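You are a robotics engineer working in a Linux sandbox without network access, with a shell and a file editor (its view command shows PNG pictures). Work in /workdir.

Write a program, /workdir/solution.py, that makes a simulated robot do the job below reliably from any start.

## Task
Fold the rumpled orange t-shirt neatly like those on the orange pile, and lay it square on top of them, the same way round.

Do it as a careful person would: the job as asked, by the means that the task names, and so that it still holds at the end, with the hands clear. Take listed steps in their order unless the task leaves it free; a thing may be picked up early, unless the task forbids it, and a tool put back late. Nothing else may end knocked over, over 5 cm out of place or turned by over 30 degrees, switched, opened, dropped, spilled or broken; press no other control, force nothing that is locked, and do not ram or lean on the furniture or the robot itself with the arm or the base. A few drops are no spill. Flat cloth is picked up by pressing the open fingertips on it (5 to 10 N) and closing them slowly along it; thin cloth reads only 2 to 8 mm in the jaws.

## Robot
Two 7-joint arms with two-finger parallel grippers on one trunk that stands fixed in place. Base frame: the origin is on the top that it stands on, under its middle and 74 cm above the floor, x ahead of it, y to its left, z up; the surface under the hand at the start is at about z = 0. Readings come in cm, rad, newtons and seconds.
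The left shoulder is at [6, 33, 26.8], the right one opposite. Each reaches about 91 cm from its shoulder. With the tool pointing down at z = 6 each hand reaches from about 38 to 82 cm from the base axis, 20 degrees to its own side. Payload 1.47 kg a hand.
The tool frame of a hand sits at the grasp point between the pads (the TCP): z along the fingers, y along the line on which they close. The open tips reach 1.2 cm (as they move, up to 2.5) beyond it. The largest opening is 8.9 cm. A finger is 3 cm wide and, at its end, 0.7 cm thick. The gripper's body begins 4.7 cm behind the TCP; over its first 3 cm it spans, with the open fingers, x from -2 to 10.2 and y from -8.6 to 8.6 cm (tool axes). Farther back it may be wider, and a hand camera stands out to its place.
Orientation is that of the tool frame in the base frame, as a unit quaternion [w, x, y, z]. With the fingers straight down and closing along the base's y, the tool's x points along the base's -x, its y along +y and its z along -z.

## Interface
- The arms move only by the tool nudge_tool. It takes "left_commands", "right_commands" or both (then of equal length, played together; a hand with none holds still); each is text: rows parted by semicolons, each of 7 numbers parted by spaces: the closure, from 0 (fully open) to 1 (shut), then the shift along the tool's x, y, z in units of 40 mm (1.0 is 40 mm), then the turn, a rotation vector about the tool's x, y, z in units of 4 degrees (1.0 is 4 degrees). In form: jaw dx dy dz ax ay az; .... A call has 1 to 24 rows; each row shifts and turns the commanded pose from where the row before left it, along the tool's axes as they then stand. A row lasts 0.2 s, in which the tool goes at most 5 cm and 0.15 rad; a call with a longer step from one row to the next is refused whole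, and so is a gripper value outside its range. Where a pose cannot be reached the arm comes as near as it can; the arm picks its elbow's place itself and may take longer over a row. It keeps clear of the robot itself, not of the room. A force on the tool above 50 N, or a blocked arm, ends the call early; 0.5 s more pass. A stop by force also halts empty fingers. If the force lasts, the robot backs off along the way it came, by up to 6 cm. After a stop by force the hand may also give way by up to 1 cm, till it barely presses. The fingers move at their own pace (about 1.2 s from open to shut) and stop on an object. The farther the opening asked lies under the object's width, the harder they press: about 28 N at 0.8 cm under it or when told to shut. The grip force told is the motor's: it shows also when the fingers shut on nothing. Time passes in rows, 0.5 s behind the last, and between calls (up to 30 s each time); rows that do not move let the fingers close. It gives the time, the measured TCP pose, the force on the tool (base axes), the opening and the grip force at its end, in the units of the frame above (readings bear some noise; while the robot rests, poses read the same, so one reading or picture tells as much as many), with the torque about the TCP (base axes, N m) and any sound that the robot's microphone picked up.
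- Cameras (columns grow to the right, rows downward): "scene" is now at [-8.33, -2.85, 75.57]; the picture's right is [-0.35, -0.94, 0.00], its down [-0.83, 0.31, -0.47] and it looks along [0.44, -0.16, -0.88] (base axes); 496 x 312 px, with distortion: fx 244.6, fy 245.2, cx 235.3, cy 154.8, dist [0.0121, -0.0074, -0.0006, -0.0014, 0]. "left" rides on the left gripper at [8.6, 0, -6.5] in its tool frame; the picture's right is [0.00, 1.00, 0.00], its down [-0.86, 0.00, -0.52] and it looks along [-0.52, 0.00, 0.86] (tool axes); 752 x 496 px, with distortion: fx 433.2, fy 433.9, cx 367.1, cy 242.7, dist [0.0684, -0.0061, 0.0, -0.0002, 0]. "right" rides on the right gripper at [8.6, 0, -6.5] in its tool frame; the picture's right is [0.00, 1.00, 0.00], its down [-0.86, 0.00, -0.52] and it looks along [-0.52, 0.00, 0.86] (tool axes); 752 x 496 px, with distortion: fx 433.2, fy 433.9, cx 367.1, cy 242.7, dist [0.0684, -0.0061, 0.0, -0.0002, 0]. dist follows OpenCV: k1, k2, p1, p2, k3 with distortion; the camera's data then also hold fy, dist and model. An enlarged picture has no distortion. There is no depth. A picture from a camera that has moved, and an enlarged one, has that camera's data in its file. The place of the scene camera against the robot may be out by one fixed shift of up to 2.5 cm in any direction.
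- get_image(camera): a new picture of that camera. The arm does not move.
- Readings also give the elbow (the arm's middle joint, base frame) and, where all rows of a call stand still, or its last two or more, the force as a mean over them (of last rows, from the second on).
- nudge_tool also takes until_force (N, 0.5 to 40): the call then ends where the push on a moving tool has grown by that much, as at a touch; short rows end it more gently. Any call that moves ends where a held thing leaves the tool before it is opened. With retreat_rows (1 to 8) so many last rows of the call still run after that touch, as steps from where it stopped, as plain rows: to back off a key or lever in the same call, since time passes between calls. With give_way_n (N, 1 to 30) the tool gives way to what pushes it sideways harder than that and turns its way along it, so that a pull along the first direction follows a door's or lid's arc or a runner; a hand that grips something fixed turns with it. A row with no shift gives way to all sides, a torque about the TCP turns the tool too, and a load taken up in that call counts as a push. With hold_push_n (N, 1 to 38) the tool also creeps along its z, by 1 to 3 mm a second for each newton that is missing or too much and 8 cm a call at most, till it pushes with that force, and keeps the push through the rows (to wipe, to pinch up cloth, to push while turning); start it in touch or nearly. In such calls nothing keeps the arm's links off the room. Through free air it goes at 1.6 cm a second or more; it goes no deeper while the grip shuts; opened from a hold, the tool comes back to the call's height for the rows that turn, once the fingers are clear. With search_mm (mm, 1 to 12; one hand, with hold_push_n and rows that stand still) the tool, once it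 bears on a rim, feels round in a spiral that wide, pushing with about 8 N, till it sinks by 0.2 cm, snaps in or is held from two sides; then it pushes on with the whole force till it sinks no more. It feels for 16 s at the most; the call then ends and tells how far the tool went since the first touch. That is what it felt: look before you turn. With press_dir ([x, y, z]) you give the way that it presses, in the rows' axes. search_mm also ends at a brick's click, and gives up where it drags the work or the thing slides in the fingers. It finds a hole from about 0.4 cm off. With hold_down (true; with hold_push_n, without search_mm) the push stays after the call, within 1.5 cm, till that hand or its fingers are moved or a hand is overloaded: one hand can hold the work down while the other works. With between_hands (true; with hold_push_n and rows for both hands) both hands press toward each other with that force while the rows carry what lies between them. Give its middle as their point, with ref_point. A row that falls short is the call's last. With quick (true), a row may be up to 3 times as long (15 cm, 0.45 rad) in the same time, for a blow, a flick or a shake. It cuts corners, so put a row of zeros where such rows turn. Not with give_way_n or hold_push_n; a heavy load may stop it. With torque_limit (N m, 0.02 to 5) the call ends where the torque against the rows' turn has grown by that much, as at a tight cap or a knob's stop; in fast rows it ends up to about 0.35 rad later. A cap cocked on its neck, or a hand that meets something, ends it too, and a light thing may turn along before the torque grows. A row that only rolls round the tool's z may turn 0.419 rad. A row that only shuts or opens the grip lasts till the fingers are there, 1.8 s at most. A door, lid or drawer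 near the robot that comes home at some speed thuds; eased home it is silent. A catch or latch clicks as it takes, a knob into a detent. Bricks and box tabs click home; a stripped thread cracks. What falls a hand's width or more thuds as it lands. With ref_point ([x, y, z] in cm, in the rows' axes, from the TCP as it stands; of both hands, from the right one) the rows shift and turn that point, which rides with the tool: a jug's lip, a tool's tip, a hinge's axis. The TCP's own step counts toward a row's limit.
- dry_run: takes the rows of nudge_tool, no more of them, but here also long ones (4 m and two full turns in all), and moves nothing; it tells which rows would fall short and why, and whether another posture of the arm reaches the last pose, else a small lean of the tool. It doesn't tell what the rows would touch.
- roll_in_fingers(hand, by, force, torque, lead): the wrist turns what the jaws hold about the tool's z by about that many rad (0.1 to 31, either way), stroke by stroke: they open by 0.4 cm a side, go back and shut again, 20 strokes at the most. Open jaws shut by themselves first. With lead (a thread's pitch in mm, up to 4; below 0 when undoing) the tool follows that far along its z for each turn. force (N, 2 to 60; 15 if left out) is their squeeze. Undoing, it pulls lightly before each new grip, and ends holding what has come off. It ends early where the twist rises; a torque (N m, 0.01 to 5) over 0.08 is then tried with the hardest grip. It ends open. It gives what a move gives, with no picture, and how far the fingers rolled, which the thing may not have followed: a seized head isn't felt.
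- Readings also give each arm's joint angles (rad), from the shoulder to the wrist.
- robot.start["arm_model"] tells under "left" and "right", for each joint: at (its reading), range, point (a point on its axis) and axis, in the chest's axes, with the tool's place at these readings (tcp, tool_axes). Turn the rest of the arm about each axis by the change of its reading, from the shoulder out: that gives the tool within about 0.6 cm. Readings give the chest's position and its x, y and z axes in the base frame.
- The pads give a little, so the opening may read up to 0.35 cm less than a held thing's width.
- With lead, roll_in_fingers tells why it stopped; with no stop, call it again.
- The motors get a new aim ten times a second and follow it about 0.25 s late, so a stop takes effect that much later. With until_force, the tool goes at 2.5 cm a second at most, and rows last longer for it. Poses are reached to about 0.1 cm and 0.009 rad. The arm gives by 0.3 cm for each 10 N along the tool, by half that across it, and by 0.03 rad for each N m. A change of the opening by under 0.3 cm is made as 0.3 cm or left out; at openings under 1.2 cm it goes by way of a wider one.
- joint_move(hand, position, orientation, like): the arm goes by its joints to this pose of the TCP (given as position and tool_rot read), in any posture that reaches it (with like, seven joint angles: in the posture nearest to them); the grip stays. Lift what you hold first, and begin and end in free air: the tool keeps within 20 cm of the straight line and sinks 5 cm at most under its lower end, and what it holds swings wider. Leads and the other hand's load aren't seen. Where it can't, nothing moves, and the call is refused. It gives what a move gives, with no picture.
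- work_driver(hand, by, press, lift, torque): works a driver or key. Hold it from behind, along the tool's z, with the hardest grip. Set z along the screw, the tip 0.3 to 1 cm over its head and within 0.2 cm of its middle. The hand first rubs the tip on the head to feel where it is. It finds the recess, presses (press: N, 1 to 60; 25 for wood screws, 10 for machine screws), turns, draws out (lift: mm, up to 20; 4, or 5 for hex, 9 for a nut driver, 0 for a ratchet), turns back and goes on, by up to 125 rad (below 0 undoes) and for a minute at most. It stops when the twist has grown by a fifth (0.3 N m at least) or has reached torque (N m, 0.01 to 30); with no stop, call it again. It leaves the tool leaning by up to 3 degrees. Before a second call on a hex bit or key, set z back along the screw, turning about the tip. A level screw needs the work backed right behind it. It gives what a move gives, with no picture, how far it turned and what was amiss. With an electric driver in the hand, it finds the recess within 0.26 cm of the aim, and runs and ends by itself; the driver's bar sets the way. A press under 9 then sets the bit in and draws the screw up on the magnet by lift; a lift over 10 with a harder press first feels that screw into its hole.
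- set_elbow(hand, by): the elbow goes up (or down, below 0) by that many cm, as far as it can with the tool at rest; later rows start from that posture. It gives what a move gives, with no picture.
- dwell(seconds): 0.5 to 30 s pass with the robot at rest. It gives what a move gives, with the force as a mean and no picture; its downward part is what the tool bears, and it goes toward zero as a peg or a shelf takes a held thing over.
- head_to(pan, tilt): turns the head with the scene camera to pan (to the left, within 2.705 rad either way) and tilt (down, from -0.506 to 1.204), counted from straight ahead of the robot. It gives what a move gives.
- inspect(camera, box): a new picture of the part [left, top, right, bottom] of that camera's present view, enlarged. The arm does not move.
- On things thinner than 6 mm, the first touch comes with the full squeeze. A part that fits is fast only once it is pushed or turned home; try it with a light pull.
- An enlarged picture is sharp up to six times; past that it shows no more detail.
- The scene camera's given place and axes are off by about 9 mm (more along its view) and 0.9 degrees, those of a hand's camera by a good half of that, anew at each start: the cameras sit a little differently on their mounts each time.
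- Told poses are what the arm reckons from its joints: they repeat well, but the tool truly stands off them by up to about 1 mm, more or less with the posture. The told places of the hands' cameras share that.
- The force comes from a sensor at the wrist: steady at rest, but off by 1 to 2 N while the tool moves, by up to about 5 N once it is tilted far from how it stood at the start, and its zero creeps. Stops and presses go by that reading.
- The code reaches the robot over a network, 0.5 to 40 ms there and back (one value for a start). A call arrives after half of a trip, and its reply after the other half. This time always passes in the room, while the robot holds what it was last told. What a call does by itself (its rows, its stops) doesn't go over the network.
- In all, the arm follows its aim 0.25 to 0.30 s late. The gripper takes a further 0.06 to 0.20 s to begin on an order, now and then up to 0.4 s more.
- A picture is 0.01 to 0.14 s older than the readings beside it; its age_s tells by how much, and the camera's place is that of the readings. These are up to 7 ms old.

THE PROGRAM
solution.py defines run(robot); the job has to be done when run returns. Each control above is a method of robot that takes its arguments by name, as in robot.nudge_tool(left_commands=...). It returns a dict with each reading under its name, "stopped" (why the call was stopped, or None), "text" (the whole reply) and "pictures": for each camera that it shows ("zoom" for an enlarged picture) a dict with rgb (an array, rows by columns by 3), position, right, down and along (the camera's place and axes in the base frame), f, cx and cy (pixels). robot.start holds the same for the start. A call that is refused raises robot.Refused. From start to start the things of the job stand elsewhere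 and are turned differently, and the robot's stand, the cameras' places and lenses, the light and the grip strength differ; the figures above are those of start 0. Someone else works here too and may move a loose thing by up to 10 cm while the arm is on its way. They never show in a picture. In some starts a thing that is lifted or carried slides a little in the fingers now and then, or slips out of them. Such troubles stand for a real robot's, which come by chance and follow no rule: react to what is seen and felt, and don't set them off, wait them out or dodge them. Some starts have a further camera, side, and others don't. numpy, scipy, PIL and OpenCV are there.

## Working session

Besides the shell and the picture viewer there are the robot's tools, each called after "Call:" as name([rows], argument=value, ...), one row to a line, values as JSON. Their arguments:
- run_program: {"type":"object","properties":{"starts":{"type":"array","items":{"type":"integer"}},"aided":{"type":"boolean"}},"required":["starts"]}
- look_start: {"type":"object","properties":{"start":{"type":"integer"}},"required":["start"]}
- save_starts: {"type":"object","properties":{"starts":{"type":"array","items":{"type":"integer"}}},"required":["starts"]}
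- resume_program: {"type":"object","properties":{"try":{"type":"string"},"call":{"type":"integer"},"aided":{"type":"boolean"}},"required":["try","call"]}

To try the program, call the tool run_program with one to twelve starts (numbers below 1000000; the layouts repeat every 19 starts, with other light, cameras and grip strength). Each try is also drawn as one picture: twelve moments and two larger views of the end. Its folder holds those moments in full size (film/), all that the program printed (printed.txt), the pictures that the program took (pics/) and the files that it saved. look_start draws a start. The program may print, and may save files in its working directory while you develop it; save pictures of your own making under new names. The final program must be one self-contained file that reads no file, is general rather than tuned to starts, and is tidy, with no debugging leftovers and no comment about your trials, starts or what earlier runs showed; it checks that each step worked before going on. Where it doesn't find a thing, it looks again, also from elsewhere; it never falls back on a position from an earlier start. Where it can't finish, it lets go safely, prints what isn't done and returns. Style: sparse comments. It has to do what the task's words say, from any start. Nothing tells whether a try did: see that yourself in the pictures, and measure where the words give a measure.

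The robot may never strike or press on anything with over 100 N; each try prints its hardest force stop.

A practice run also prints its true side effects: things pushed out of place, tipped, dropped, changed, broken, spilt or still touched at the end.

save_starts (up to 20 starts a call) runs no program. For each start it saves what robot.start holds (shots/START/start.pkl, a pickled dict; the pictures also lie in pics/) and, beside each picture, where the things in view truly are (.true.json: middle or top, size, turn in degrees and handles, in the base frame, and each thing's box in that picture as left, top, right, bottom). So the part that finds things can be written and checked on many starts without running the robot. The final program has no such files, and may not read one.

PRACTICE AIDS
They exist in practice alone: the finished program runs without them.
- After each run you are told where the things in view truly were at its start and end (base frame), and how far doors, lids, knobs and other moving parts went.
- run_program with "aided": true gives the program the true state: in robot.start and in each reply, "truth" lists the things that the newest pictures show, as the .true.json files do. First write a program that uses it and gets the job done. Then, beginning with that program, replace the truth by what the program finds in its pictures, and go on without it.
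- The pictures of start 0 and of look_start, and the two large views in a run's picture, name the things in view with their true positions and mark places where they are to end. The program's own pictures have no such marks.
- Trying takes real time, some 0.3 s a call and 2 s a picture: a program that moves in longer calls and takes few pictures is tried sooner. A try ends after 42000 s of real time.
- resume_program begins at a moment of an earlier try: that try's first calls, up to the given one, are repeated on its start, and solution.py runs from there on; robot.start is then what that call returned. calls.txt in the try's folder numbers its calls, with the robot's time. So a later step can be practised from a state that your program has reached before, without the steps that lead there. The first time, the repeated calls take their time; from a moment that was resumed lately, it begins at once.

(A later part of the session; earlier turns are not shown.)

```bash
cd /workdir && cat src/c_skills.py
```

```text
BITE = 2.2
HELD_SLEEVE, HELD_HEM = SLEEVE - [2.9, 0.8], HEM - [2.7, -1.3]
PARK = {"left": pose([38, 34], 42, 170, (12, 0)), "right": pose([38, -38], 36, 180, (8, 0))}
OVERHEAD = pose([41, -15], 53, 180, (23, 0))


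def camera_over(xy, height, yaw):
    """The pose from which the hand's camera looks straight down on a place."""
    return pose(xy + 4.2 * way(yaw), height - 11.7, yaw, -24 * way(yaw))


def grip(hand, edge, outward, prefer=170, lean=(0, 0), bite=BITE, gap=4.4, slope=0):
    """Open and shut pose for pinching an edge. The jaws are turned to stay level where the hand has to lean."""
    lean = in_reach(hand, pose(edge - outward * bite / 2, 0, 0, lean - outward * slope))[4:6]
    options = [way(heading(outward) + turn) for turn in sorted(range(-70, 71, 5), key=abs)]
    closing = min(options, key=lambda d: max(-slope - 4 - d @ lean, d @ lean - 3, 0))
    half = gap / 2 * (closing @ outward)
    middle = edge + outward * (half - bite)
    wide = pose(middle, 0, yaw_for(hand, middle, closing, prefer), lean, gap)
    return wide, change(wide, xy=middle - closing * half, gap=0)


def arc(start, end, lean, bow):
    """Poses that turn a held edge over, like a page, from where it is to the place `end`."""
    high = bow * dist(start, end) / 2
    path = []
    for angle in np.linspace(0, np.pi, 9)[1:]:
        part = (1 - np.cos(angle)) / 2
        p = start + (change(end, lean=lean) - start) * part
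        path.append(change(p, z=p[2] + high * np.sin(angle)))
    return path


class Job:
    def __init__(self, robot):
        self.arms = Arms(robot)
        self.mount = {h: np.zeros(6) for h in HANDS}
        self.edge = self.pile = self.size = self.top = self.mark = None

    # Looking

    def view(self, hand, z=0.5, behind_pile=True):
        pic = self.arms.picture(hand)
        screens = self.arms.fingers(hand)
        if behind_pile:
            screens.append(block(self.pile, self.size / 2 + 1.3, self.top + 0.3))
        return View(remounted(pic, self.mount[hand]), z, screens)

    def travel(self, goals):
        """Moves free hands, rising first where they are low."""
        arms = self.arms
        arms.go({h: [change(arms[h], z=max(arms[h][2], 16)), g, g] for h, g in goals.items()}, 11)

    def park(self, **goals):
        self.travel(goals)
        for h in goals:
            self.arms.centre_elbow(h)

    def shirt(self, hand):
        """A view from this hand, and the shirt in it."""
        view = self.view(hand)
        work = (np.abs(GRID[..., 1]) < 50) & (GRID[..., 0] > 3) & (GRID[..., 0] < self.edge + 1)
        blobs = [b & work for b in view.blobs() if area(b & work) > 40]
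        if not blobs:
            raise Setback("the shirt is not in view")
        return view, max(blobs, key=area)

    def overview(self):
        self.park(left=PARK["left"], right=OVERHEAD)
        return self.shirt("right")

    def folded_in(self, view):
        """The most rectangular patch with a print, as its patch and the middle of the print."""
        found = [(rectangle(b)[2], i, b) for i, b in enumerate(view.blobs()) if area(b) > 200 and area(view.print_on(b)) > 15]
        if not found or max(found)[0] < 0.78:
            return None
        blob = max(found)[2]
        return blob, np.r_[GRID[view.print_on(blob)].mean(0), view.z]

    def survey(self):
        """Finds the table's far edge and the pile, and lines the cameras up on the pile's print."""
        for shift in (0, -14, 14):
            self.park(left=pose([42, 25 + shift], 48, 180, (24, 0)), right=pose([44, -20 + shift], 50, 180, (30, 0)))
            views = {h: self.view(h, 5, False) for h in HANDS}
            found = self.folded_in(views["left"])
            if found:
                break
        else:
            raise Setback("the pile is not in view")
        mark = found[1]
        sightings = []

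        def sight(hand, goals):
            self.travel(goals)
            view = self.view(hand, mark[2], False)
            prints = [view.print_on(b) for b in view.blobs() if sample(b, mark[:2])[0] > 0]
            if not prints or area(prints[0]) < 15:
                raise Setback("the pile's print is not in view")
            sightings.append((hand, view.pic, project(view.pic, np.r_[GRID[prints[0]].mean(0), view.z])))

        self.mount = {h: np.zeros(6) for h in HANDS}
        above = np.maximum(mark[:2], [32, 22])
        bearing = {h: heading(above - BASE[h]) for h in HANDS}
        sight("left", {"left": camera_over(above, 50, bearing["left"] + 255), "right": pose([42, -28], 50, 180, (20, 0))})
        sight("left", {"left": camera_over(above, 50, bearing["left"] + 95)})
        sight("left", {"left": camera_over(mark[:2] + [18, 3], 50, 175)})
        sight("right", {"left": change(PARK["left"], xy=[36, 56]), "right": camera_over(above - [-6, 14], 55, bearing["right"] + 200)})
        self.mark, self.mount, miss = triangulate(sightings, mark)
        if miss > 4 or not 1 < self.mark[2] < 15:
            raise Setback("the sightings of the pile disagree")
        self.top = self.mark[2]
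        self.measure_pile(View(remounted(sightings[1][1], self.mount["left"]), self.top - 0.6))
        edges = [View(remounted(v.pic, self.mount[h]), 0).table_edge() for h, v in views.items()]
        if not any(edges):
            raise Setback("the table's edge is not in view")
        self.edge = max(e for e in edges if e)

    def measure_pile(self, view):
        found = self.folded_in(view)
        if not found:
            raise Setback("the pile is not in view")
        frame, self.size, _ = rectangle(found[0])
        self.pile = collar_first(view, found[0], frame, self.size)[0]
        self.mark = found[1]

    def room(self):
        """The y at which the pile begins."""
        return block(self.pile, self.size / 2 + 0.7, 0)[:, 1].min()

    # Gripping

    def pinch(self, grips, thick=0.0, clear=6.0):
        """Presses the open fingertips on the cloth and closes them along it."""
        arms = self.arms
        wide = {h: g[0] for h, g in grips.items()}
        arms.go({h: [change(arms[h], z=max(arms[h][2], clear + 4)), change(p, z=clear + 6), change(p, z=clear), resting(p, thick + 2.5), resting(p, thick + 2.5)]
                 for h, p in wide.items()}, 9)
        rest = {h: arms.force(h)[2] for h in grips}
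        height = {h: thick + 0.05 for h in grips}
        arms.go({h: [resting(p, height[h] + up) for up in (1.0, 0.3, 0, 0)] for h, p in wide.items()})
        for _ in range(6):
            push = {h: arms.force(h)[2] - rest[h] for h in grips}
            light = [h for h in grips if push[h] < 2.5 and height[h] > -0.05]
            for h in grips:
                height[h] = max(height[h] + np.clip((push[h] - 7) / 25, -0.28, 0.6), -0.1)
            if not light:
                break
            arms.go({h: [resting(p, height[h])] * 2 for h, p in wide.items()})
        arms.go({h: [resting(a + (b - a) * part, height[h]) for part in (0, 0.25, 0.5, 0.7)] + [change(resting(b, height[h]), gap=1.2), resting(b, height[h])]
                 for h, (a, b) in grips.items()})
        self.check_hold(*grips)

    def check_hold(self, *hands):
        for h in hands:
            if not self.arms.holds(h):
                raise Setback(f"the {h} hand holds no cloth")

    def carry(self, goals, step=6.5):
        """Moves hands that hold the shirt."""
        holding = [h for h in HANDS if self.arms.holds(h)]
        stopped = self.arms.go(goals, step)
        if stopped:
            raise Setback(stopped)
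        self.check_hold(*holding)

    def release(self, away):
        """Opens each hand where it is and draws it off the cloth in the given direction."""
        paths = {}
        for h, direction in away.items():
            p = change(self.arms[h], gap=3.6)
            paths[h] = [p, change(p, xy=p[:2] + 1.5 * direction, z=p[2] + 0.6), change(p, xy=p[:2] + 2.5 * direction, z=p[2] + 3), change(p, xy=p[:2] + 2.5 * direction, z=p[2] + 8)]
        self.arms.go(paths)

    # Spreading

    def take_heap(self, skip):
        """Takes the rumpled shirt by a part that sticks out; returns the hand that holds it."""
        view, blob = self.overview()
        points = GRID[grown(grown(blob, -1), 1)]
        middle = points.mean(0)
        tips = []
        for end, outward in sorted((tip_of(points, way(a)) for a in range(0, 360, 20)), key=lambda t: -dist(t[0], middle)):
            free = 13 < end[0] < self.edge - 2.5 and min(dist(end, b) for b in BASE.values()) > 17 and sample(grown(view.seen, -2.5), end)[0] > 0.5
            if free and all(dist(end, t[0]) > 7 for t in tips):
                tips.append((end, outward))
        if not tips:
            raise Setback("no part of the shirt can be reached")
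        end, outward = tips[skip % len(tips)]
        hand = min(HANDS, key=lambda h: abs(dist(end, BASE[h]) - 42))
        if hand == "left":
            self.travel({"right": PARK["right"]})
        self.pinch({hand: grip(hand, end, outward, bite=3.2, gap=5.4)}, thick=0.7, clear=10)
        return hand

    def take_lowest(self, holder):
        """Lets the shirt hang from one hand, lays it out, and takes what hung lowest with the other."""
        arms, free = self.arms, OTHER[holder]
        far = min(self.edge - 8, 47)
        start, end = np.array(([far, -25], [27, 17]) if holder == "left" else ([far, min(self.room() - 8, 2)], [far - 13, -41]))
        back = unit(start - end)
        turn = np.clip(arms[holder][3] - heading(arms[holder][:2] - BASE[holder]), 130, 230)
        high = pose(start, 54, heading(start - BASE[holder]) + turn, (10, 0), 0)
        low = pose(end, self.top + 7, heading(end - BASE[holder]) + turn, (0, 0), 0)
        aside = PARK[free]
        watch = pose(start + [1, 0] - 4 * back, 38, 180, (18, 0))
        self.carry({holder: [change(arms[holder], z=max(arms[holder][2], 25)), high, high, high], free: [aside]}, 7.5)
        arms.centre_elbow(free)
        self.carry({holder: [(high + low) / 2, low, low], free: [aside, (aside + watch) / 2, watch]}, 6)
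        view, blob = self.shirt(free)
        tip, outward = tip_of(GRID[blob], back)
        if dist(tip, end) < 24:
            self.release({holder: -back})
            self.travel({holder: PARK[holder]})
        self.pinch({free: grip(free, tip, outward, prefer=150)}, thick=0.1)

    def stretch(self, yaws, rise=0.0):
        """Hangs the shirt between the hands, the left one higher by `rise`, and returns how far apart they get."""
        arms = self.arms

        def apart(length):
            half = np.sqrt(length ** 2 - rise ** 2) / 2
            return {h: pose([42, -13 + SIGN[h] * half], 42 + SIGN[h] * rise / 2, yaws[h], (0, 0), 0) for h in HANDS}

        length = max(np.linalg.norm(arms["left"][:3] - arms["right"][:3]) - 3, 22)
        self.carry({h: [change(arms[h], z=max(arms[h][2], 14)), p, p] for h, p in apart(length).items()}, 7)
        arms.go(apart(60), 2, until_force=2.5)
        self.check_hold(*HANDS)
        return np.linalg.norm(arms["left"][:3] - arms["right"][:3])

    def line(self, x, y, width, z, lean, ahead=0.0, rise=0.0):
        """Both hands side by side, the right one at x, y, z and the left one `ahead` of it toward the robot."""
        return {"left": pose([x - ahead, y + width], z + rise, self.arms["left"][3], (lean, 0), 0),
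                "right": pose([x, y], z, self.arms["right"][3], (lean, 0), 0)}

    def sweep(self, *lines):
        self.carry({h: [line[h] for line in lines] for h in HANDS})

    def lay_out(self, length):
        """Draws the shirt over the far edge onto the table and keeps hold of it."""
        width, edge = length - 1.5, self.edge
        y = np.clip(self.room() - 2 - width, -40, -30)
        height = max(self.top + 3, 4.5 + (58 - edge) / 0.85)
        self.sweep(self.line(edge - 1, y + 3, width, 40, 20), self.line(edge + 2, y + 3, width, height, 22),
                   self.line(36, y, width, height, 15), self.line(24, y, width, height, 0))

    def take_apex(self):
        """With the shirt laid out along a diagonal, moves the left hand to the sleeve that sticks out."""
        arms = self.arms
        middle = (arms["left"][1] + arms["right"][1]) / 2
        self.release({"left": way(90)})
        self.park(left=pose([min(self.edge - 8, 48), middle + 6], 40, 170, (20, 0)))
        view, blob = self.shirt("left")
        tip, outward = tip_of(GRID[blob], way(0))
        beside_right = tip[1] < middle
        self.pinch({"left": grip("left", tip, outward, prefer=145 if beside_right else 260)})
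        return beside_right

    def take_hem(self):
        """With the shirt laid out by its sleeves, moves the right hand to the hem's left corner."""
        y = self.arms["left"][1]
        self.release({"right": way(-90)})
        self.park(right=pose([min(self.edge - 8, 48), y - 20], 40, 180, (20, 0)))
        view, blob = self.shirt("right")
        points = GRID[blob]
        corner, _ = tip_of(points[points[:, 0] > points[:, 0].max() - 12], way(45))
        self.pinch({"right": grip("right", corner - [1.3, 0], way(90), prefer=150)})

    def lay_by_side(self):
        """Lays the shirt by a sleeve and a hem corner. If its print comes up, takes it by the far side instead."""
        edge, (ahead, width) = self.edge, HELD_SLEEVE - HELD_HEM + [0, 0.5]
        y = np.clip(self.room() - 1.5 - NECK[1], -40, -28) + 1.3
        pause = self.line(edge - 25 + ahead, y, width, 4, 15, ahead, 2)
        pause["left"][4] = min(35, 2 * (edge - 36))
        self.sweep(self.line(edge + 1, y, width, 40, 20, 0, ahead), self.line(edge + 3, y, width, 5, 20, 0, ahead),
                   self.line(edge - 6, y, width, 3, 15, ahead - 2, 3), pause)
        view = self.view("left", 1.0)
        chest = np.linalg.norm(GRID - [edge - 3, y + 28], axis=2) < 10
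        if not any(area(view.print_on(b) & chest) > 6 for b in view.blobs()):
            end = self.line(np.clip(edge - 41, 19.5, 22), y, width, 1.0, 0, ahead)
            end["left"][4] = -18
            self.sweep(end)
            return True
        end = self.line(23, y, width, max(2, 4.5 + (57 - edge) / 0.85), 0, ahead)
        end["left"][[2, 4]] = 7.5 + (65 - edge) / 0.9, -18
        self.sweep(end)
        self.release({"left": way(90), "right": way(-90)})
        view, blob = self.overview()
        points = GRID[blob]
        sleeve, outward = tip_of(points[points[:, 1] > y + 16], way(0))
        corner, _ = tip_of(points[points[:, 1] < y + 16], way(-45))
        self.pinch({"left": grip("left", sleeve, outward, prefer=130), "right": grip("right", corner + [0, 1.3], way(0), prefer=90)})
        return False

    def spread(self, attempt):
        """Leaves the shirt flat and face down, collar to the left, with its near side in the hands."""
        arms = self.arms
        holder = self.take_heap(attempt)
        for turn in range(5):
            self.take_lowest(holder)
            if arms.holds(holder):
                length = self.stretch({"left": 90, "right": 90})
                if length > 48.5:
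                    break
                if turn == 2:
                    self.lay_out(length)
                    self.take_apex()
                    holder = "right"
                self.release({holder: way(90 * SIGN[holder])})
            holder = OTHER[holder]
        else:
            raise Setback("no two opposite corners were found")
        self.lay_out(length)
        if self.take_apex():
            yaws = {"left": 90, "right": 260}
        else:
            length = self.stretch({"left": 255, "right": 260})
            if not 39 < length < 50:
                raise Setback("the hands do not hold the two sleeves")
            self.lay_out(length)
            self.take_hem()
            yaws = {"left": 90, "right": 90}
        for _ in range(3):
            length = self.stretch(yaws, SLEEVE[0] - HEM[0])
            if not 29 < length < 41:
                raise Setback("the hands do not hold one side")
            if self.lay_by_side():
                return
            yaws = {"left": 90, "right": 90}
        raise Setback("the shirt does not come to lie face down")

    # Folding

    def turn_over(self, ends, lean, bow, away):
        self.carry({h: arc(self.arms[h], end, lean[h], bow) for h, end in ends.items()}, 4.6)
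        self.release({h: away for h in ends})

    def fold_near_side(self):
        arms = self.arms
        crease = self.size[0] / 2 + 0.6
        flap = {"left": HELD_SLEEVE[0] - crease, "right": HELD_HEM[0] - crease}
        expected = Frame(arms["right"][:2] + HELD_HEM * [1, -1], 90)
        ends = {h: change(arms[h], xy=arms[h][:2] + [2 * flap[h], 0], z=1.3) for h in HANDS}
        self.turn_over(ends, {h: (-25, 0) for h in HANDS}, 0.7, way(0))
        return expected

    def fold_far_side(self, expected):
        view, blob = self.overview()
        half = self.size[0] / 2
        known = view.seen & (GRID[..., 0] < self.edge - 0.5) & (expected.local(GRID)[..., 0] > 3 - half)
        frame, overlap, rim, misses = fit_outline(blob, known, OUTLINE, [Frame(expected.origin, 90 + a) for a in (-8, 0, 8)])
        u, v = frame.local(GRID[blob]).T
        near = [np.percentile(u[np.abs(v - at) < 4], 0.7) if (np.abs(v - at) < 4).any() else 0 for at in (6, 33)]
        body = rim[:, 0] < HEM[0] + 0.5
        self.note("near fold", frame.origin, frame.angle, overlap, near, np.percentile(np.abs(misses[body]), [50, 90, 100]), np.abs(misses[~body]).max())
        if overlap < 0.8:
            raise Setback("the shirt does not lie flat")
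        width = 2 * half + np.clip(-0.6 * (near[1] + half), -0.8, 0.8)
        line = [frame([side + width + 0.6, at]) for side, at in zip(near, (6, 33))]
        outward = -across(unit(line[1] - line[0]))
        points = GRID[blob & (GRID[..., 0] < self.edge - 0.6)]
        sleeve, pointing = tip_of(points[v[GRID[blob][:, 0] < self.edge - 0.6] > 20], frame.side)
        corner = min(frame([HEM[0] - misses[np.argmin(np.linalg.norm(rim - [HEM[0], 3], axis=1))], 1.6]), np.array([self.edge - 0.6, frame([HEM[0], 1.6])[1]]), key=lambda p: p[0])
        self.pinch({"left": grip("left", sleeve, unit(pointing + 2 * frame.side), prefer=130), "right": grip("right", corner, frame.side, prefer=90)})
        ends = {}
        for h in HANDS:
            p = self.arms[h]
            ends[h] = change(p, xy=p[:2] - 2 * outward * ((p[:2] - line[0]) @ outward), z=1.7)
        self.turn_over(ends, {h: 25 * outward for h in HANDS}, 0.7, -outward)

    def folded(self, z):
        """The frame at the right-hand end of the folded shirt, its size, and how well it fills that."""
        self.park(left=PARK["left"], right=OVERHEAD)
        view = self.view("right", z)
        blobs = view.blobs()
        if not blobs:
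            raise Setback("the shirt is not in view")
        frame, size, fill = rectangle(blobs[0])
        if abs(frame.up[1]) < 0.7:
            frame, size = Frame(frame.origin, frame.angle + 90), size[::-1]
        frame = Frame(frame.origin, frame.angle + 180 * (frame.up[1] < 0))
        self.note("folded", frame.origin, frame.angle, size, fill)
        return Frame(frame([0, -size[1] / 2]), frame.angle), size, fill

    def fold_hem(self):
        frame, (width, length), fill = self.folded(0.9)
        if abs(width - self.size[0]) > 6 or abs(length - NECK[1]) > 5 or fill < 0.7:
            raise Setback("the sides are not folded square")
        grips = {h: grip(h, frame([SIGN[h] * (width / 2 - 1.9), 0.3]), -frame.up, prefer=p, lean=-SIGN[h] * 12 * frame.side) for h, p in (("left", 245), ("right", 170))}
        self.pinch(grips, thick=0.25)
        crease = length - self.size[1] - 0.9
        ends = {}
        for h in HANDS:
            u, v = frame.local(self.arms[h][:2])
            ends[h] = change(self.arms[h], xy=frame([u, 2 * crease - v]), z=2.6, yaw=frame.angle + 90)
        self.turn_over(ends, {h: -SIGN[h] * 12 * frame.side - 25 * frame.up for h in HANDS}, 0.7, frame.up)

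    def stack(self):
        """Takes the folded shirt by its fold, and lays it on the pile with the other face up."""
        arms = self.arms
        frame, (width, length), fill = self.folded(1.2)
        if np.abs(np.subtract((width, length), self.size)).max() > 7 or fill < 0.7:
            raise Setback("the shirt is not folded square")
        self.travel({"left": camera_over(self.pile.origin + [3, 0], 50, 150), "right": change(OVERHEAD, xy=[42, -26])})
        self.measure_pile(self.view("left", self.top - 0.6, False))
        pile, slope, bite = self.pile, 20, 2.8
        spots = {"left": 1.9 - width / 2, "right": width / 2 - 1.9}
        grips = {h: grip(h, frame([u, 0]), -frame.up, prefer=150 if u > 0 else 240, lean=-1.6 * u * frame.side, bite=bite, gap=5.5, slope=slope) for h, u in spots.items()}
        self.pinch(grips, thick=0.1)
        turn = wrap(pile.angle + 180 - frame.angle)

        def held(place, z, lean):
            """Both hands across a frame whose v runs toward the pile's far end."""
            return {h: pose(place([u, 0]), z, place.angle + 90, -1.6 * u * place.side - lean * place.up, 0) for h, u in spots.items()}

        def over(v, z, lean):
            return held(Frame(pile([0, -v]), frame.angle + turn), self.top + z, lean)

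        half = self.size[1] / 2
        start = over(-half - 0.5, length + 1, 15)
        midway = Frame((frame([0, 14]) + pile([0, half])) / 2 + [5, 0], frame.angle + turn / 2)
        self.sweep(held(Frame(frame([0, 9]), frame.angle), 14, -5), held(Frame(frame([0, 15]), frame.angle), length + 6, 0),
                   held(midway, self.top + length + 2, 5), start, start, start)
        end = length / 2 - bite
        self.carry({h: [over(v, z, lean)[h] for v, z, lean in ((-half, length - 4, 15), (-2, 11, 20), (end - 3, 4, 28), (end, 1.5, 30))] for h in HANDS}, 4)
        self.release({h: -pile.up for h in HANDS})

    def let_go(self):
        arms = self.arms
        holding = [h for h in HANDS if arms.holds(h)]
        if holding and max(arms[h][2] for h in holding) > 18:
            shift = [min(self.edge - 14, 36), -14] - np.mean([arms[h][:2] for h in holding], axis=0)
            arms.go({h: [change(arms[h], xy=arms[h][:2] + shift, z=z) for z in (max(arms[h][2], 30), 14)] for h in holding}, 6)
        arms.go({h: change(arms[h], gap=SPAN) for h in HANDS})
        self.park(**PARK)

    def note(self, *a): pass


def run(robot):
    job = Job(robot)
    job.survey()
    job.note("survey", job.edge, job.pile.origin, job.pile.angle, job.size, job.top, job.mount)
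    for attempt in range(3):
        try:
            job.spread(attempt)
            job.fold_far_side(job.fold_near_side())
            job.fold_hem()
            job.stack()
            job.park(**PARK)
            return
        except Setback as setback:
            job.note("SETBACK", setback)
            job.let_go()
```

```bash
cd /workdir && cat sh.py pk.py lg.py mk.sh; ls runs; ls runs/009_start13 | head -100; nproc; free -g; python3 -c "import numba" ; python3 -c "import torch"; which gcc g++ cc; ls sim
```

```text
import sys,glob,cv2,re,pk
# sh.py run cols scale n n n ...
r,cols,k=sys.argv[1],int(sys.argv[2]),float(sys.argv[3]); ims=[]
for n in sys.argv[4:]:
    rr=r
    if ':' in n: s,n=n.split(':'); rr=r.split('start')[0]+'start'+s
    if n[0]=='v':
        f=glob.glob(f'/workdir/runs/{rr}/v{int(n[1:]):03d}_*.pkl')[0]; im=pk.load(f,sc=k*0.66)
    elif n[0]=='o':
        f=glob.glob(f'/workdir/runs/{rr}/v{int(n[1:]):03d}_*.pkl')[0]; im=pk.ortho_file(f,5,68,-50,30,6*k)
    else:
        f=glob.glob(f'/workdir/runs/{rr}/s{int(n):03d}_*.jpg')[0]; im=cv2.imread(f); im=cv2.resize(im,(int(496*k),int(496*k*im.shape[0]/im.shape[1])),interpolation=cv2.INTER_AREA if im.shape[1]>496*k else cv2.INTER_CUBIC)
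        cv2.putText(im,f.split('start')[-1][:-4],(4,16),0,0.55,(0,255,255),2)
    ims.append(im)
pk.grid(ims,cols)
import sys,cv2,numpy as np,pickle,os
def project(pic,P):
    P=np.atleast_2d(np.array(P,float))-pic['position']
    c=np.stack([P@pic['right'],P@pic['down'],P@pic['along']],1)
    x,y=c[:,0]/c[:,2],c[:,1]/c[:,2]; r2=x*x+y*y
    k=pic.get('dist',np.zeros(5)); f=1+k[0]*r2+k[1]*r2*r2
    return np.stack([pic['f']*(x*f+2*k[2]*x*y+k[3]*(r2+2*x*x))+pic['cx'],pic.get('fy',pic['f'])*(y*f+k[2]*(r2+2*y*y)+2*k[3]*x*y)+pic['cy']],1)
def load(f,crop=None,sc=1,marks=True):
    d=pickle.load(open(f,'rb')); pic=d['pic']; im=pic['rgb'][:,:,::-1].copy()
    t=next((t for t in d.get('truth') or [] if t['name']=='orange t-shirt'),None)
    uv=project(pic,t['own_corners']+[t['neck']]) if t and marks else []
    if crop: im=im[crop[1]:crop[3],crop[0]:crop[2]]; uv=[p-crop[:2] for p in uv]
    im=cv2.resize(im,None,fx=sc,fy=sc,interpolation=cv2.INTER_AREA if sc<1 else cv2.INTER_CUBIC)
    for p,c in zip(uv,[(255,0,0),(255,0,0),(0,255,0),(0,255,0),(255,255,0)]):
        if np.abs(p).max()<5000: cv2.circle(im,tuple(int(v*sc) for v in p),4,c,1)
    cv2.putText(im,f.split('start')[-1][:-4],(4,16),0,0.55,(0,255,255),2)
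    return im
def grid(ims,cols,out='/workdir/tmp/m.png'):
    H=max(i.shape[0] for i in ims);W=max(i.shape[1] for i in ims)
    ims=[cv2.copyMakeBorder(i,0,H-i.shape[0],0,W-i.shape[1],0) for i in ims]
    while len(ims)%cols: ims.append(ims[0]*0)
    cv2.imwrite(out,np.vstack([np.hstack(ims[i:i+cols]) for i in range(0,len(ims),cols)]))
def ortho(pic,x0=0,x1=70,y0=-60,y1=45,k=8,z=0.3):
    X,Y=np.meshgrid(np.arange(x1,x0,-1/k),np.arange(y1,y0,-1/k),indexing='ij')
    uv=project(pic,np.stack([X.ravel(),Y.ravel(),np.full(X.size,z)],1)).reshape(*X.shape,2).astype(np.float32)
    im=cv2.remap(pic['rgb'][:,:,::-1].copy(),uv[...,0],uv[...,1],cv2.INTER_CUBIC)
    return im
def ortho_file(f,x0=0,x1=70,y0=-60,y1=45,k=8,z=0.3,ticks=True):
    d=pickle.load(open(f,'rb')); im=ortho(d['pic'],x0,x1,y0,y1,k,z)
    px=lambda p:(int((y1-p[1])*k),int((x1-p[0])*k))
    if ticks:
        for x in range(-20,80,10):
            for y in range(-70,60,10): cv2.drawMarker(im,px((x,y)),(255,255,255),cv2.MARKER_CROSS,5,1)
    t=next((t for t in d.get('truth') or [] if t['name']=='orange t-shirt'),None)
    if t:
        for p,c in zip(t['own_corners']+[t['neck']],[(255,0,0),(255,0,0),(0,255,0),(0,255,0),(255,255,0)]): cv2.circle(im,px(p),4,c,1)
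    cv2.putText(im,f.split('start')[-1][:-4],(4,16),0,0.55,(0,255,255),2)
    return im
import sys,re
# lg.py run start from to
r,a,b=sys.argv[1],int(sys.argv[2]),int(sys.argv[3]); on=a<=1
for l in open(f'/workdir/runs/{r}/log.txt'):
    m=re.match(r'   #(\d+) ',l)
    if m:
        on=a<=int(m.group(1))<=b
        l=re.sub(r' q\[[^\]]*\]','',l) if len(sys.argv)<5 else l
        l=re.sub(r'\[\s+','[',re.sub(r'\s+',' ',l)).replace('the force on the tool changed by as much as was asked','FORCE').replace('stopped in row','stop').replace('nudge','n')
        l=re.sub(r'; the com.*','',l); l=re.sub(r'(\d)\. ',r'\1 ',l); l=re.sub(r'(\d)\.\]',r'\1]',l); l=re.sub(r' r=\d+','',l)
        if on: print(l[:230])
    elif on: print(l[:60].split(' hem')[0].rstrip())
#!/bin/bash
# mk.sh [dev]
cd /workdir; cat src/a_motion.py src/b_vision.py src/c_skills.py > solution.py
[ "$1" = dev ] && cat src/dev.py >> solution.py
python3 -m py_compile solution.py && wc -l solution.py
002_start1
003_start0
004_start0
004_start2
005_start1
005_start11
005_start12
005_start14
005_start18
005_start3
005_start6
005_start7
006_start14
007_start10
007_start15
007_start4
007_start5
007_start6
007_start8
008_start10
008_start15
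008_start4
008_start5
008_start6
008_start8
009_start0
009_start11
009_start13
009_start2
009_start7
009_start9
calls.txt
film
film.png
log.txt
pics
printed.txt
s018_take_heap.jpg
s020_take_lowest.jpg
s022_take_lowest.jpg
s025_take_lowest.jpg
s027_take_lowest.jpg
s029_take_lowest.jpg
s031_stretch.jpg
s033_stretch.jpg
s036_take_lowest.jpg
s038_take_lowest.jpg
s041_take_lowest.jpg
s043_take_lowest.jpg
s045_take_lowest.jpg
s047_stretch.jpg
s049_stretch.jpg
s052_take_lowest.jpg
s055_take_lowest.jpg
s058_take_lowest.jpg
s060_take_lowest.jpg
s062_take_lowest.jpg
s064_stretch.jpg
s066_stretch.jpg
s068_lay_out.jpg
s070_take_apex.jpg
s072_take_apex.jpg
s076_take_apex.jpg
s078_take_apex.jpg
s080_take_apex.jpg
s082_take_apex.jpg
s085_take_lowest.jpg
s087_take_lowest.jpg
s090_take_lowest.jpg
s092_take_lowest.jpg
s094_take_lowest.jpg
s096_stretch.jpg
s098_stretch.jpg
s101_take_lowest.jpg
s103_take_lowest.jpg
s106_take_lowest.jpg
s108_take_lowest.jpg
s110_take_lowest.jpg
s112_stretch.jpg
s114_stretch.jpg
s117_let_go.jpg
s127_take_heap.jpg
s129_take_lowest.jpg
s131_take_lowest.jpg
s134_take_lowest.jpg
s136_take_lowest.jpg
s138_take_lowest.jpg
s140_stretch.jpg
s142_stretch.jpg
s144_lay_out.jpg
s146_take_apex.jpg
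s148_take_apex.jpg
s152_take_apex.jpg
s154_take_apex.jpg
s156_take_apex.jpg
s158_stretch.jpg
s160_stretch.jpg
s162_lay_by_side.jpg
s165_lay_by_side.jpg
s167_fold_near_side.jpg
s169_fold_near_side.jpg
s176_fold_far_side.jpg
solution.py
v004_survey.pkl
v005_survey.pkl
v007_survey.pkl
v009_survey.pkl
v011_survey.pkl
v013_survey.pkl
v015_take_heap.pkl
v024_take_lowest.pkl
v040_take_lowest.pkl
v057_take_lowest.pkl
v075_take_apex.pkl
v089_take_lowest.pkl
v105_take_lowest.pkl
v122_take_heap.pkl
v133_take_lowest.pkl
v151_take_apex.pkl
v164_lay_by_side.pkl
v172_fold_far_side.pkl
v181_end.pkl
v182_end.pkl
2
               total        used        free      shared  buff/cache   available
Mem:               3           0           3           0           0           3
Swap:              0           0           0
cloth.py
draw.py
go.py
godev.py
heaps
jit.py
mock.py
t1.py
t2.py
x1.py
x2.py
x3.pyTraceback (most recent call last):
  File "<string>", line 1, in <module>
    import numba
ModuleNotFoundError: No module named 'numba'
Traceback (most recent call last):
  File "<string>", line 1, in <module>
    import torch
ModuleNotFoundError: No module named 'torch'
which: no gcc in (/usr/local/sbin:/usr/local/bin:/usr/sbin:/usr/bin:/sbin:/bin)
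which: no g++ in (/usr/local/sbin:/usr/local/bin:/usr/sbin:/usr/bin:/sbin:/bin)
which: no cc in (/usr/local/sbin:/usr/local/bin:/usr/sbin:/usr/bin:/sbin:/bin)
```

```bash
cd /workdir && python3 sh.py 009_start13 3 1.6 o151 o172 o181 162 165 167 && python3 lg.py 009_start13 150 182; sed -n 1,200p sim/cloth.py
```

```text
 #150 joint1 t=225.5 l[47 -7.8 42.3] F[0.3 -0.3 0 ] w8.89 r[24.6 -39.4 10.8] F[0 0.2 0.1] w0.15 
 #152 n9 t=228.1 l[51.4 -24.3 5 ] F[0.3 -0.6 0.4] w4.45 r[24.6 -39.4 10.8] F[0.2 0.1 0 ] w0.15 
 #154 n4 t=229.5 l[51.4 -24.4 2.9] F[-0.1 -0.6 3.1] w4.48 r[24.6 -39.4 10.8] F[0.1 -0.1 0 ] w0.15 
 #156 n6 t=236.5 l[49.8 -24.9 2.8] F[0.6 0.1 6.1] w0.42 r[24.6 -39.4 10.8] F[0 0.2 0.1] w0.15 
take_apex -> True t=236
 #158 n13 t=240.5 l[41.6 0 48.5] F[0 -0.5 0 ] w0.42 r[41.7 -26 40 ] F[-0.3 -0.3 0.1] w0.15 
 #160 n9 t=243.4 l[41.8 4.9 48.6] F[-0.1 -1.1 -0.2] w0.34 r[41.8 -31 40 ] F[-0.5 0.6 0.3] w0.15 stop 4 (right hand): FORCE
stretch -> 36.77 t=243
 #162 n15 t=247.9 l[35.5 3.3 8.1] F[1 -0.1 -0.7] w0.34 r[44.9 -27.6 6.3] F[-0.2 0.1 0 ] w0.15 
 #165 n4 t=249.4 l[12.9 3 3.2] F[-0.1 -0.3 2.1] w0.3 r[21.6 -27.6 3.4] F[0.5 -0.2 0.7] w0.15 
lay_by_side -> True t=249
 #167 n10 t=252.8 l[38 3.1 3.2] F[-0.6 -0.7 1.3] w0.3 r[29.2 -27.8 3.5] F[0 0.1 0.4] w0.15 
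 #169 n5 t=254.4 l[40.5 3.1 11.2] F[-0.8 -0.5 1.1] w3.65 r[31.7 -27.8 11.5] F[0 0.1 0.2] w3.57 
fold_near_side ->  t=254
 #171 n8 t=257.4 l[37.6 33.9 44.4] F[0.2 -0.6 0.2] w8.89 r[40.3 -15.1 55.2] F[-0.3 -0.1 0 ] w8.89 
NOTE near fold [ 32.1 -25.3] 82.35 0.97 [ -8.6 -11.7] [0.  0
 #173 n10 t=260.9 l[61 3.9 4.9] F[0.1 -0.4 0.2] w4.45 r[48.6 -25.8 4.9] F[0 -0.3 0.2] w4.45 
 #174 n4 t=263.1 l[60.7 3.6 2.5] F[0.2 -0.4 2.3] w4.45 r[48.5 -25.9 2.7] F[-1.2 0.1 7.6] w4.52 
 #175 n2 t=264.1 l[60.8 3.7 2.3] F[-1 -0.8 4.8] w4.48 r[48.4 -25.8 2.6] F[-2.6 -0.4 11.2] w4.56 
 #176 n6 t=271.1 l[58.5 3.8 2.4] F[-4.2 1 8.2] w0.0 r[46.5 -25.6 2.8] F[1 -1.3 11.3] w0.34 
fold_far_side -> FAIL t=271
NOTE SETBACK the left hand holds no cloth
 #178 n1 t=273.4 l[58.6 3.9 2 ] F[-0.1 -0.5 0.2] w8.89 r[46 -25.6 2.1] F[0.1 0 0.3] w8.89 
 #179 n9 t=276.0 l[37.5 34 44.4] F[0.2 -0.3 0.1] w8.89 r[37.6 -38.1 38.4] F[-0.1 0 -0.1] w8.89 
let_go ->  t=276
take_heap -> FAIL t=276
TIME UP
 #180 n5 t=277.7 l[31.5 28.6 35.8] F[0 -0.6 0.4] w8.89 r[40 -15 55.3] F[-0.1 -0.1 -0.1] w8.89 
TRUTH [{'name': 'orange t-shirt', 'centre': [37.3, -7.6, 0.6
 {'name': 'folded orange t-shirt', 'centre': [32.1, 26.1, 5.
 {'name': 'folded orange t-shirt', 'centre': [32.1, 27.3, 3.
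 {'name': 'folded orange t-shirt', 'centre': [31.4, 26.6, 1.
import numpy as np, cv2
from scipy.spatial import Delaunay
from jit import Arena

HALF = [(0, 0, 'o'), (15.9, 0, 's'), (15.9, 26.0, 's'), (19.6, 24.3, 'o'), (25.0, 32.5, 's'), (5.3, 41.2, 'o'), (3.4, 39.3, 'o'), (0, 38.6, 'o')]
def mesh(h=1.6):
    B, seam = [], []
    for (x0, y0, k), (x1, y1, _), kp in zip(HALF, HALF[1:], ['o'] + [p[2] for p in HALF]):
        n = max(1, round(np.hypot(x1 - x0, y1 - y0) / h))
        for i in range(n): B.append((x0 + (x1 - x0) * i / n, y0 + (y1 - y0) * i / n)); seam.append(k == 's' or (i == 0 and kp == 's'))
    B.append(HALF[-1][:2]); seam.append(False)
    B = np.array(B + [(-x, y) for x, y in B[-2:0:-1]]); seam = np.array(seam + seam[-2:0:-1])
    poly = B.astype(np.float32); dist = lambda p: cv2.pointPolygonTest(poly, (float(p[0]), float(p[1])), True)
    I = [(x + (j % 2) * h / 2, y) for j, y in enumerate(np.arange(h * .866, 42, h * .866)) for x in np.arange(-20, 20) * h]
    P = np.vstack([B, [p for p in I if dist(p) > 0.55 * h]])
    for it in range(6):
        T = Delaunay(P).simplices; T = T[[dist(P[t].mean(0)) > 0.1 for t in T]]
        if it < 5:
            S, C = np.zeros_like(P), np.zeros(len(P))
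            for a in range(3): np.add.at(S, T[:, a], P[T].mean(1)); np.add.at(C, T[:, a], 1)
            P[len(B):] = (S / C[:, None])[len(B):]
    seam = np.r_[seam, np.zeros(len(P) - len(B), bool)]
    twin = np.arange(len(P)); twin[~seam] = len(P) + np.arange((~seam).sum())
    uv = np.vstack([P, P[~seam]]); side = np.r_[np.where(seam, 0, 1), -np.ones((~seam).sum())]
    return uv, side, np.vstack([T, twin[T][:, ::-1]]), len(T)

UV, SIDE, TRI, NFRONT = mesh()
_e = {}
for t in TRI:
    for k in range(3): _e.setdefault(tuple(sorted((t[k], t[(k + 1) % 3]))), []).append(t[(k + 2) % 3])
EDGE = np.array(list(_e)); _r = np.random.default_rng(0); EDGE = EDGE[_r.permutation(len(EDGE))]
HINGE = np.array([(*w, *e) for e, w in _e.items() if len(w) == 2]); HINGE = HINGE[_r.permutation(len(HINGE))]
N, NT, NE, NH = len(UV), len(TRI), len(EDGE), len(HINGE)
KEY = [int(np.argmin(np.linalg.norm(UV - p, axis=1))) for p in ((-15.9, 0), (15.9, 0), (-25, 32.5), (25, 32.5), (0, 38.6))]

A = Arena(); MC = 200000
for n in ('X', 'XP', 'V', 'F', 'R', 'PL'): A.new(n, 'v', N)
A.new('GH', 'i', N); A.new('PH', 'i', N); A.new('PK', 'f', N); A.new('FR', 'v', 2, 4); A.new('DF', 'v', 2, 4); A.new('PF', 'v', 2)
A.new('E', 'i', NE, 2)[:] = EDGE; A.new('L0', 'f', NE)[:] = np.linalg.norm(UV[EDGE[:, 0]] - UV[EDGE[:, 1]], axis=1)
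A.new('T', 'i', NT, 4)[:, :3] = TRI; A.new('H', 'i', NH, 4)[:] = HINGE
A.new('HK', 'f', NH)[:] = np.where(SIDE[HINGE[:, 0]] * SIDE[HINGE[:, 1]] < 0, 0.6, 1.0)
A.R[:, :2] = UV; A.R[:, 2] = SIDE * 2.0
A.new('RT', 'v', NT)[:] = A.R[TRI].mean(1); A.new('RE', 'v', NE)[:] = A.R[EDGE].mean(1)
A.new('CI', 'i', MC, 4); A.new('CW', 'v', MC); A.new('CN', 'v', MC); A.new('CH', 'f', MC); A.new('NC', 'i', 8)
A.new('MID', 'v', NE); A.new('EXT', 'v', NE); A.new('SM', 'v', NE); A.new('SX', 'v', NE); A.new('CELL', 'i', NE); A.new('ORD', 'i', NE); A.new('ST', 'i', 400000)
A.new('MK', 'i', 1 << 20, 2); A.new('MN', 'v', 1 << 20)
A.new('PAR', 'f', 16); A.new('BOX', 'v', 4); A.new('CYL', 'v', 4)
A.const.update(N=N, NT=NT, NE=NE, NH=NH, MC=MC, DT=0.001, TH=0.26, MARGIN=0.3, CS=2.3, G=(0, 0, -981., 0), EZ=(0, 0, 1., 0), EX=(1., 0, 0, 0), EY=(0, 1., 0, 0), EW=(0, 0, 0, 1.), XYZ=(1., 1., 1., 0), XY=(1., 1., 0, 0),
               BEND=0, MUT=1, MUC=2, EDGEX=3, DAMP=4)
A.NC[1] = 5

@A.macro
def GRID():
    for c in range(nc + 2): ST[c] = 0
    for i in range(m):
        q = (MID[i] - lo) / CS
        c = int(q.x) + nx * int(q.y) + nxy * int(q.z)
        CELL[i] = c; ST[c + 2] += 1
    for c in range(nc): ST[c + 2] += ST[c + 1]
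    for i in range(m):
        c = CELL[i] + 1; j = ST[c]; ST[c] = j + 1
        ORD[j] = i; SM[j] = MID[i]; SX[j] = EXT[i]

@A.macro
def RECALL():
    slot = ((key * 40503) ^ ((key * 9973) >> 13)) & 1048575
    while MK[slot, 1] >= stamp - 1 and MK[slot, 0] != key: slot = (slot + 1) & 1048575
    if MK[slot, 0] == key and MK[slot, 1] >= stamp - 1 and abs(dot(MN[slot], n)) > 0.5: n = n * sign(dot(MN[slot], n))
    else: n = n * sign(d)
    MK[slot, 0] = key; MK[slot, 1] = stamp; MN[slot] = n

@A.jit
def detect():
    stamp = NC[1] + 1; NC[1] = stamp; k = 0
    lo = X[0]; hi = X[0]
    for i in range(N): lo = min(lo, X[i]); hi = max(hi, X[i])
    lo = lo - XYZ * (CS * 1.01); q = (hi - lo) / CS
    nx = int(q.x) + 2; nxy = nx * (int(q.y) + 2); nc = nxy * (int(q.z) + 2)
    if nc > 390000 or nc < 0: return
    for i in range(NT):
        a = X[T[i, 0]]; b = X[T[i, 1]]; p = X[T[i, 2]]
        u = min(min(a, b), p); v = max(max(a, b), p); MID[i] = (u + v) * 0.5; EXT[i] = (v - u) * 0.5 + (TH + MARGIN)
    m = NT
    GRID()
    for i in range(N):
        p = X[i]; q = (p - lo) / CS; c0 = int(q.x) + nx * int(q.y) + nxy * int(q.z)
        for dz in range(-1, 2):
            for dy in range(-1, 2):
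                c = c0 + dz * nxy + dy * nx
                for j in range(ST[c - 1], ST[c + 2]):
                    if anygt(abs(SM[j] - p), SX[j]): continue
                    t = ORD[j]
                    if sq(RT[t] - R[i]) < 3.6: continue
                    ia = T[t, 0]; ib = T[t, 1]; ic = T[t, 2]
                    if ia == i or ib == i or ic == i: continue
                    if GH[i] * (GH[ia] + GH[ib] + GH[ic]) > 0: continue
                    a = X[ia]; u = X[ib] - a; v = X[ic] - a; w = p - a
                    n = cross(u, v); nn = 1.0 / (sq(n) + 1e-6)
                    s = dot(cross(w, v), n) * nn; r = dot(cross(u, w), n) * nn
                    low = min(min(s, r), 1.0 - s - r)
                    if low < -0.3: continue
                    n = n * sqrt(nn); d = dot(w, n)
                    if abs(d) > TH + MARGIN: continue
                    key = i * 8192 + t
                    RECALL()
                    if low < -0.1 or k >= MC: continue
                    CI[k, 0] = i; CI[k, 1] = ia; CI[k, 2] = ib; CI[k, 3] = ic
                    CW[k] = EX - EY * (1.0 - s - r) - EZ * s - EW * r; CN[k] = n
                    CH[k] = min(TH, 0.3 * sqrt(sq(R[i] - R[ia] * (1.0 - s - r) - R[ib] * s - R[ic] * r))); k += 1
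    NC[2] = k
    for i in range(NE):
        a = X[E[i, 0]]; b = X[E[i, 1]]; MID[i] = (a + b) * 0.5; EXT[i] = abs(a - b) * 0.5 + (TH + MARGIN) * 0.4
    m = NE
    GRID()
    for f in range(NE):
        i = ORD[f]; c0 = CELL[i]; p = SM[f]; q = SX[f]; ia = E[i, 0]; ib = E[i, 1]; a = X[ia]; u = X[ib] - a; uu = sq(u)
        for dz in range(5):
            c = c0 + nxy + (dz - 3) * nx
            if dz < 2: c = c0 + dz * nx
            j0 = ST[c - 1]
            if dz == 0: j0 = f + 1
            for j in range(j0, ST[c + 2]):
                if anygt(abs(SM[j] - p), SX[j] + q): continue
                t = ORD[j]
                if sq(RE[t] - RE[i]) < 3.6: continue
                ic = E[t, 0]; ie = E[t, 1]
                b = X[ic]; v = X[ie] - b; w = a - b; n = cross(u, v); nn = sq(n)
                if nn < 0.25: continue
                nn = 1.0 / nn
                s = dot(cross(v, w), n) * nn; r = dot(cross(u, w), n) * nn
                low = max(abs(s - 0.5), abs(r - 0.5))
                if low > 0.68: continue
                n = n * sqrt(nn); d = dot(w, n)
                if abs(d) > TH + MARGIN: continue
                if ic == ia or ic == ib or ie == ia or ie == ib: continue
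                if (GH[ia] + GH[ib]) * (GH[ic] + GH[ie]) > 0: continue
                key = (1 << 28) + i * 8192 + t
                if t < i: key = (1 << 28) + t * 8192 + i; n = -n
                RECALL()
                if t < i: n = -n
                if low > 0.54 or k >= MC: continue
                CI[k, 0] = ia; CI[k, 1] = ib; CI[k, 2] = ic; CI[k, 3] = ie
                CW[k] = EX * (1.0 - s) + EY * s - EZ * (1.0 - r) - EW * r; CN[k] = n
                CH[k] = min(TH * 0.9, 0.3 * sqrt(sq(R[ia] * (1.0 - s) + R[ib] * s - R[ic] * (1.0 - r) - R[ie] * r))); k += 1
    NC[0] = k

@A.macro
def EDGEFIX():
    ia = E[e, 0]; ib = E[e, 1]; a = X[ia]; b = X[ib]; u = b - a
    r = L0[e] * rsqrt(sq(u) + 1e-6)
    u = u * (0.5 - 0.5 * (min(r, max(r * 0.93, 1.0)) * 0.97 + r * 0.03))
    X[ia] = a + u; X[ib] = b - u

@A.macro
def RUB():
    w = p - XP[i]; w = w - n * dot(w, n)
    p = p + n * d - w * min(1.0, PAR[MUT] * d * rsqrt(sq(w) + 1e-12))

@A.jit
def steps():
    for i in range(N): F[i] = G
    for e in range(NH):
        ia = H[e, 0]; ib = H[e, 1]; ic = H[e, 2]; ie = H[e, 3]
        a = X[ia] - X[ic]; b = X[ib] - X[ic]; u = X[ie] - X[ic]
        n = cross(u, a); m = cross(b, u); rn = rsqrt(sq(n) + 0.3); rm = rsqrt(sq(m) + 0.3); uu = sq(u); ru = rsqrt(uu + 1e-4)
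        s = sqrt(max(0.5 - 0.5 * dot(n, m) * rsqrt(sq(n) * sq(m) + 1e-6), 0.0)) * sign(dot(cross(n, m), u)) * (PAR[BEND] * 0.577) * HK[e] * uu * ru
        n = n * (rn * rn * s); m = m * (rm * rm * s); s = dot(a, u) * ru * ru; r = dot(b, u) * ru * ru
        w = n * s + m * r
        F[ia] += n; F[ib] += m; F[ie] -= w; F[ic] += w - n - m
    for sub in range(2):
        for i in range(N):
            p = X[i]; XP[i] = p; X[i] = p + (V[i] * PAR[DAMP] + F[i] * DT) * DT
        for j in range(2):
            for e in range(4): FR[j, e] += DF[j, e]
        for i in range(N):
            j = PH[i] - 1
            if j < 0: continue
            a = PL[i]; u = (FR[j, 3] + FR[j, 0] * a.x + FR[j, 1] * a.y + FR[j, 2] * a.z - X[i]) * PK[i]
            X[i] += u; PF[j] -= u
        for e in range(NE): EDGEFIX()
        for j in range(NE):
            e = NE - 1 - j
            EDGEFIX()
        for k in range(NC[0]):
            ia = CI[k, 0]; ib = CI[k, 1]; ic = CI[k, 2]; ie = CI[k, 3]; m = CW[k]; n = CN[k]
            u = X[ia] * m.x + X[ib] * m.y + X[ic] * m.z + X[ie] * m.w
            d = CH[k] - dot(u, n)
            if d <= 0.0: continue
            w = u - XP[ia] * m.x - XP[ib] * m.y - XP[ic] * m.z - XP[ie] * m.w
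            w = w - n * dot(w, n)
            u = (n * d - w * min(1.0, PAR[MUC] * d * rsqrt(sq(w) + 1e-12))) / sq(m)
            X[ia] += u * m.x; X[ib] += u * m.y; X[ic] += u * m.z; X[ie] += u * m.w
        for i in range(N):
            p = X[i]
            if p.z < 0.12:
                u = max((p - EX * (PAR[EDGEX] - 1.2) + EZ * 1.2), EY * 0.0) * (EX + EZ)
                r = sqrt(sq(u)); d = 1.32 - r
                if d > 0.0 and r > 0.01:
                    n = u / r
                    RUB()
```

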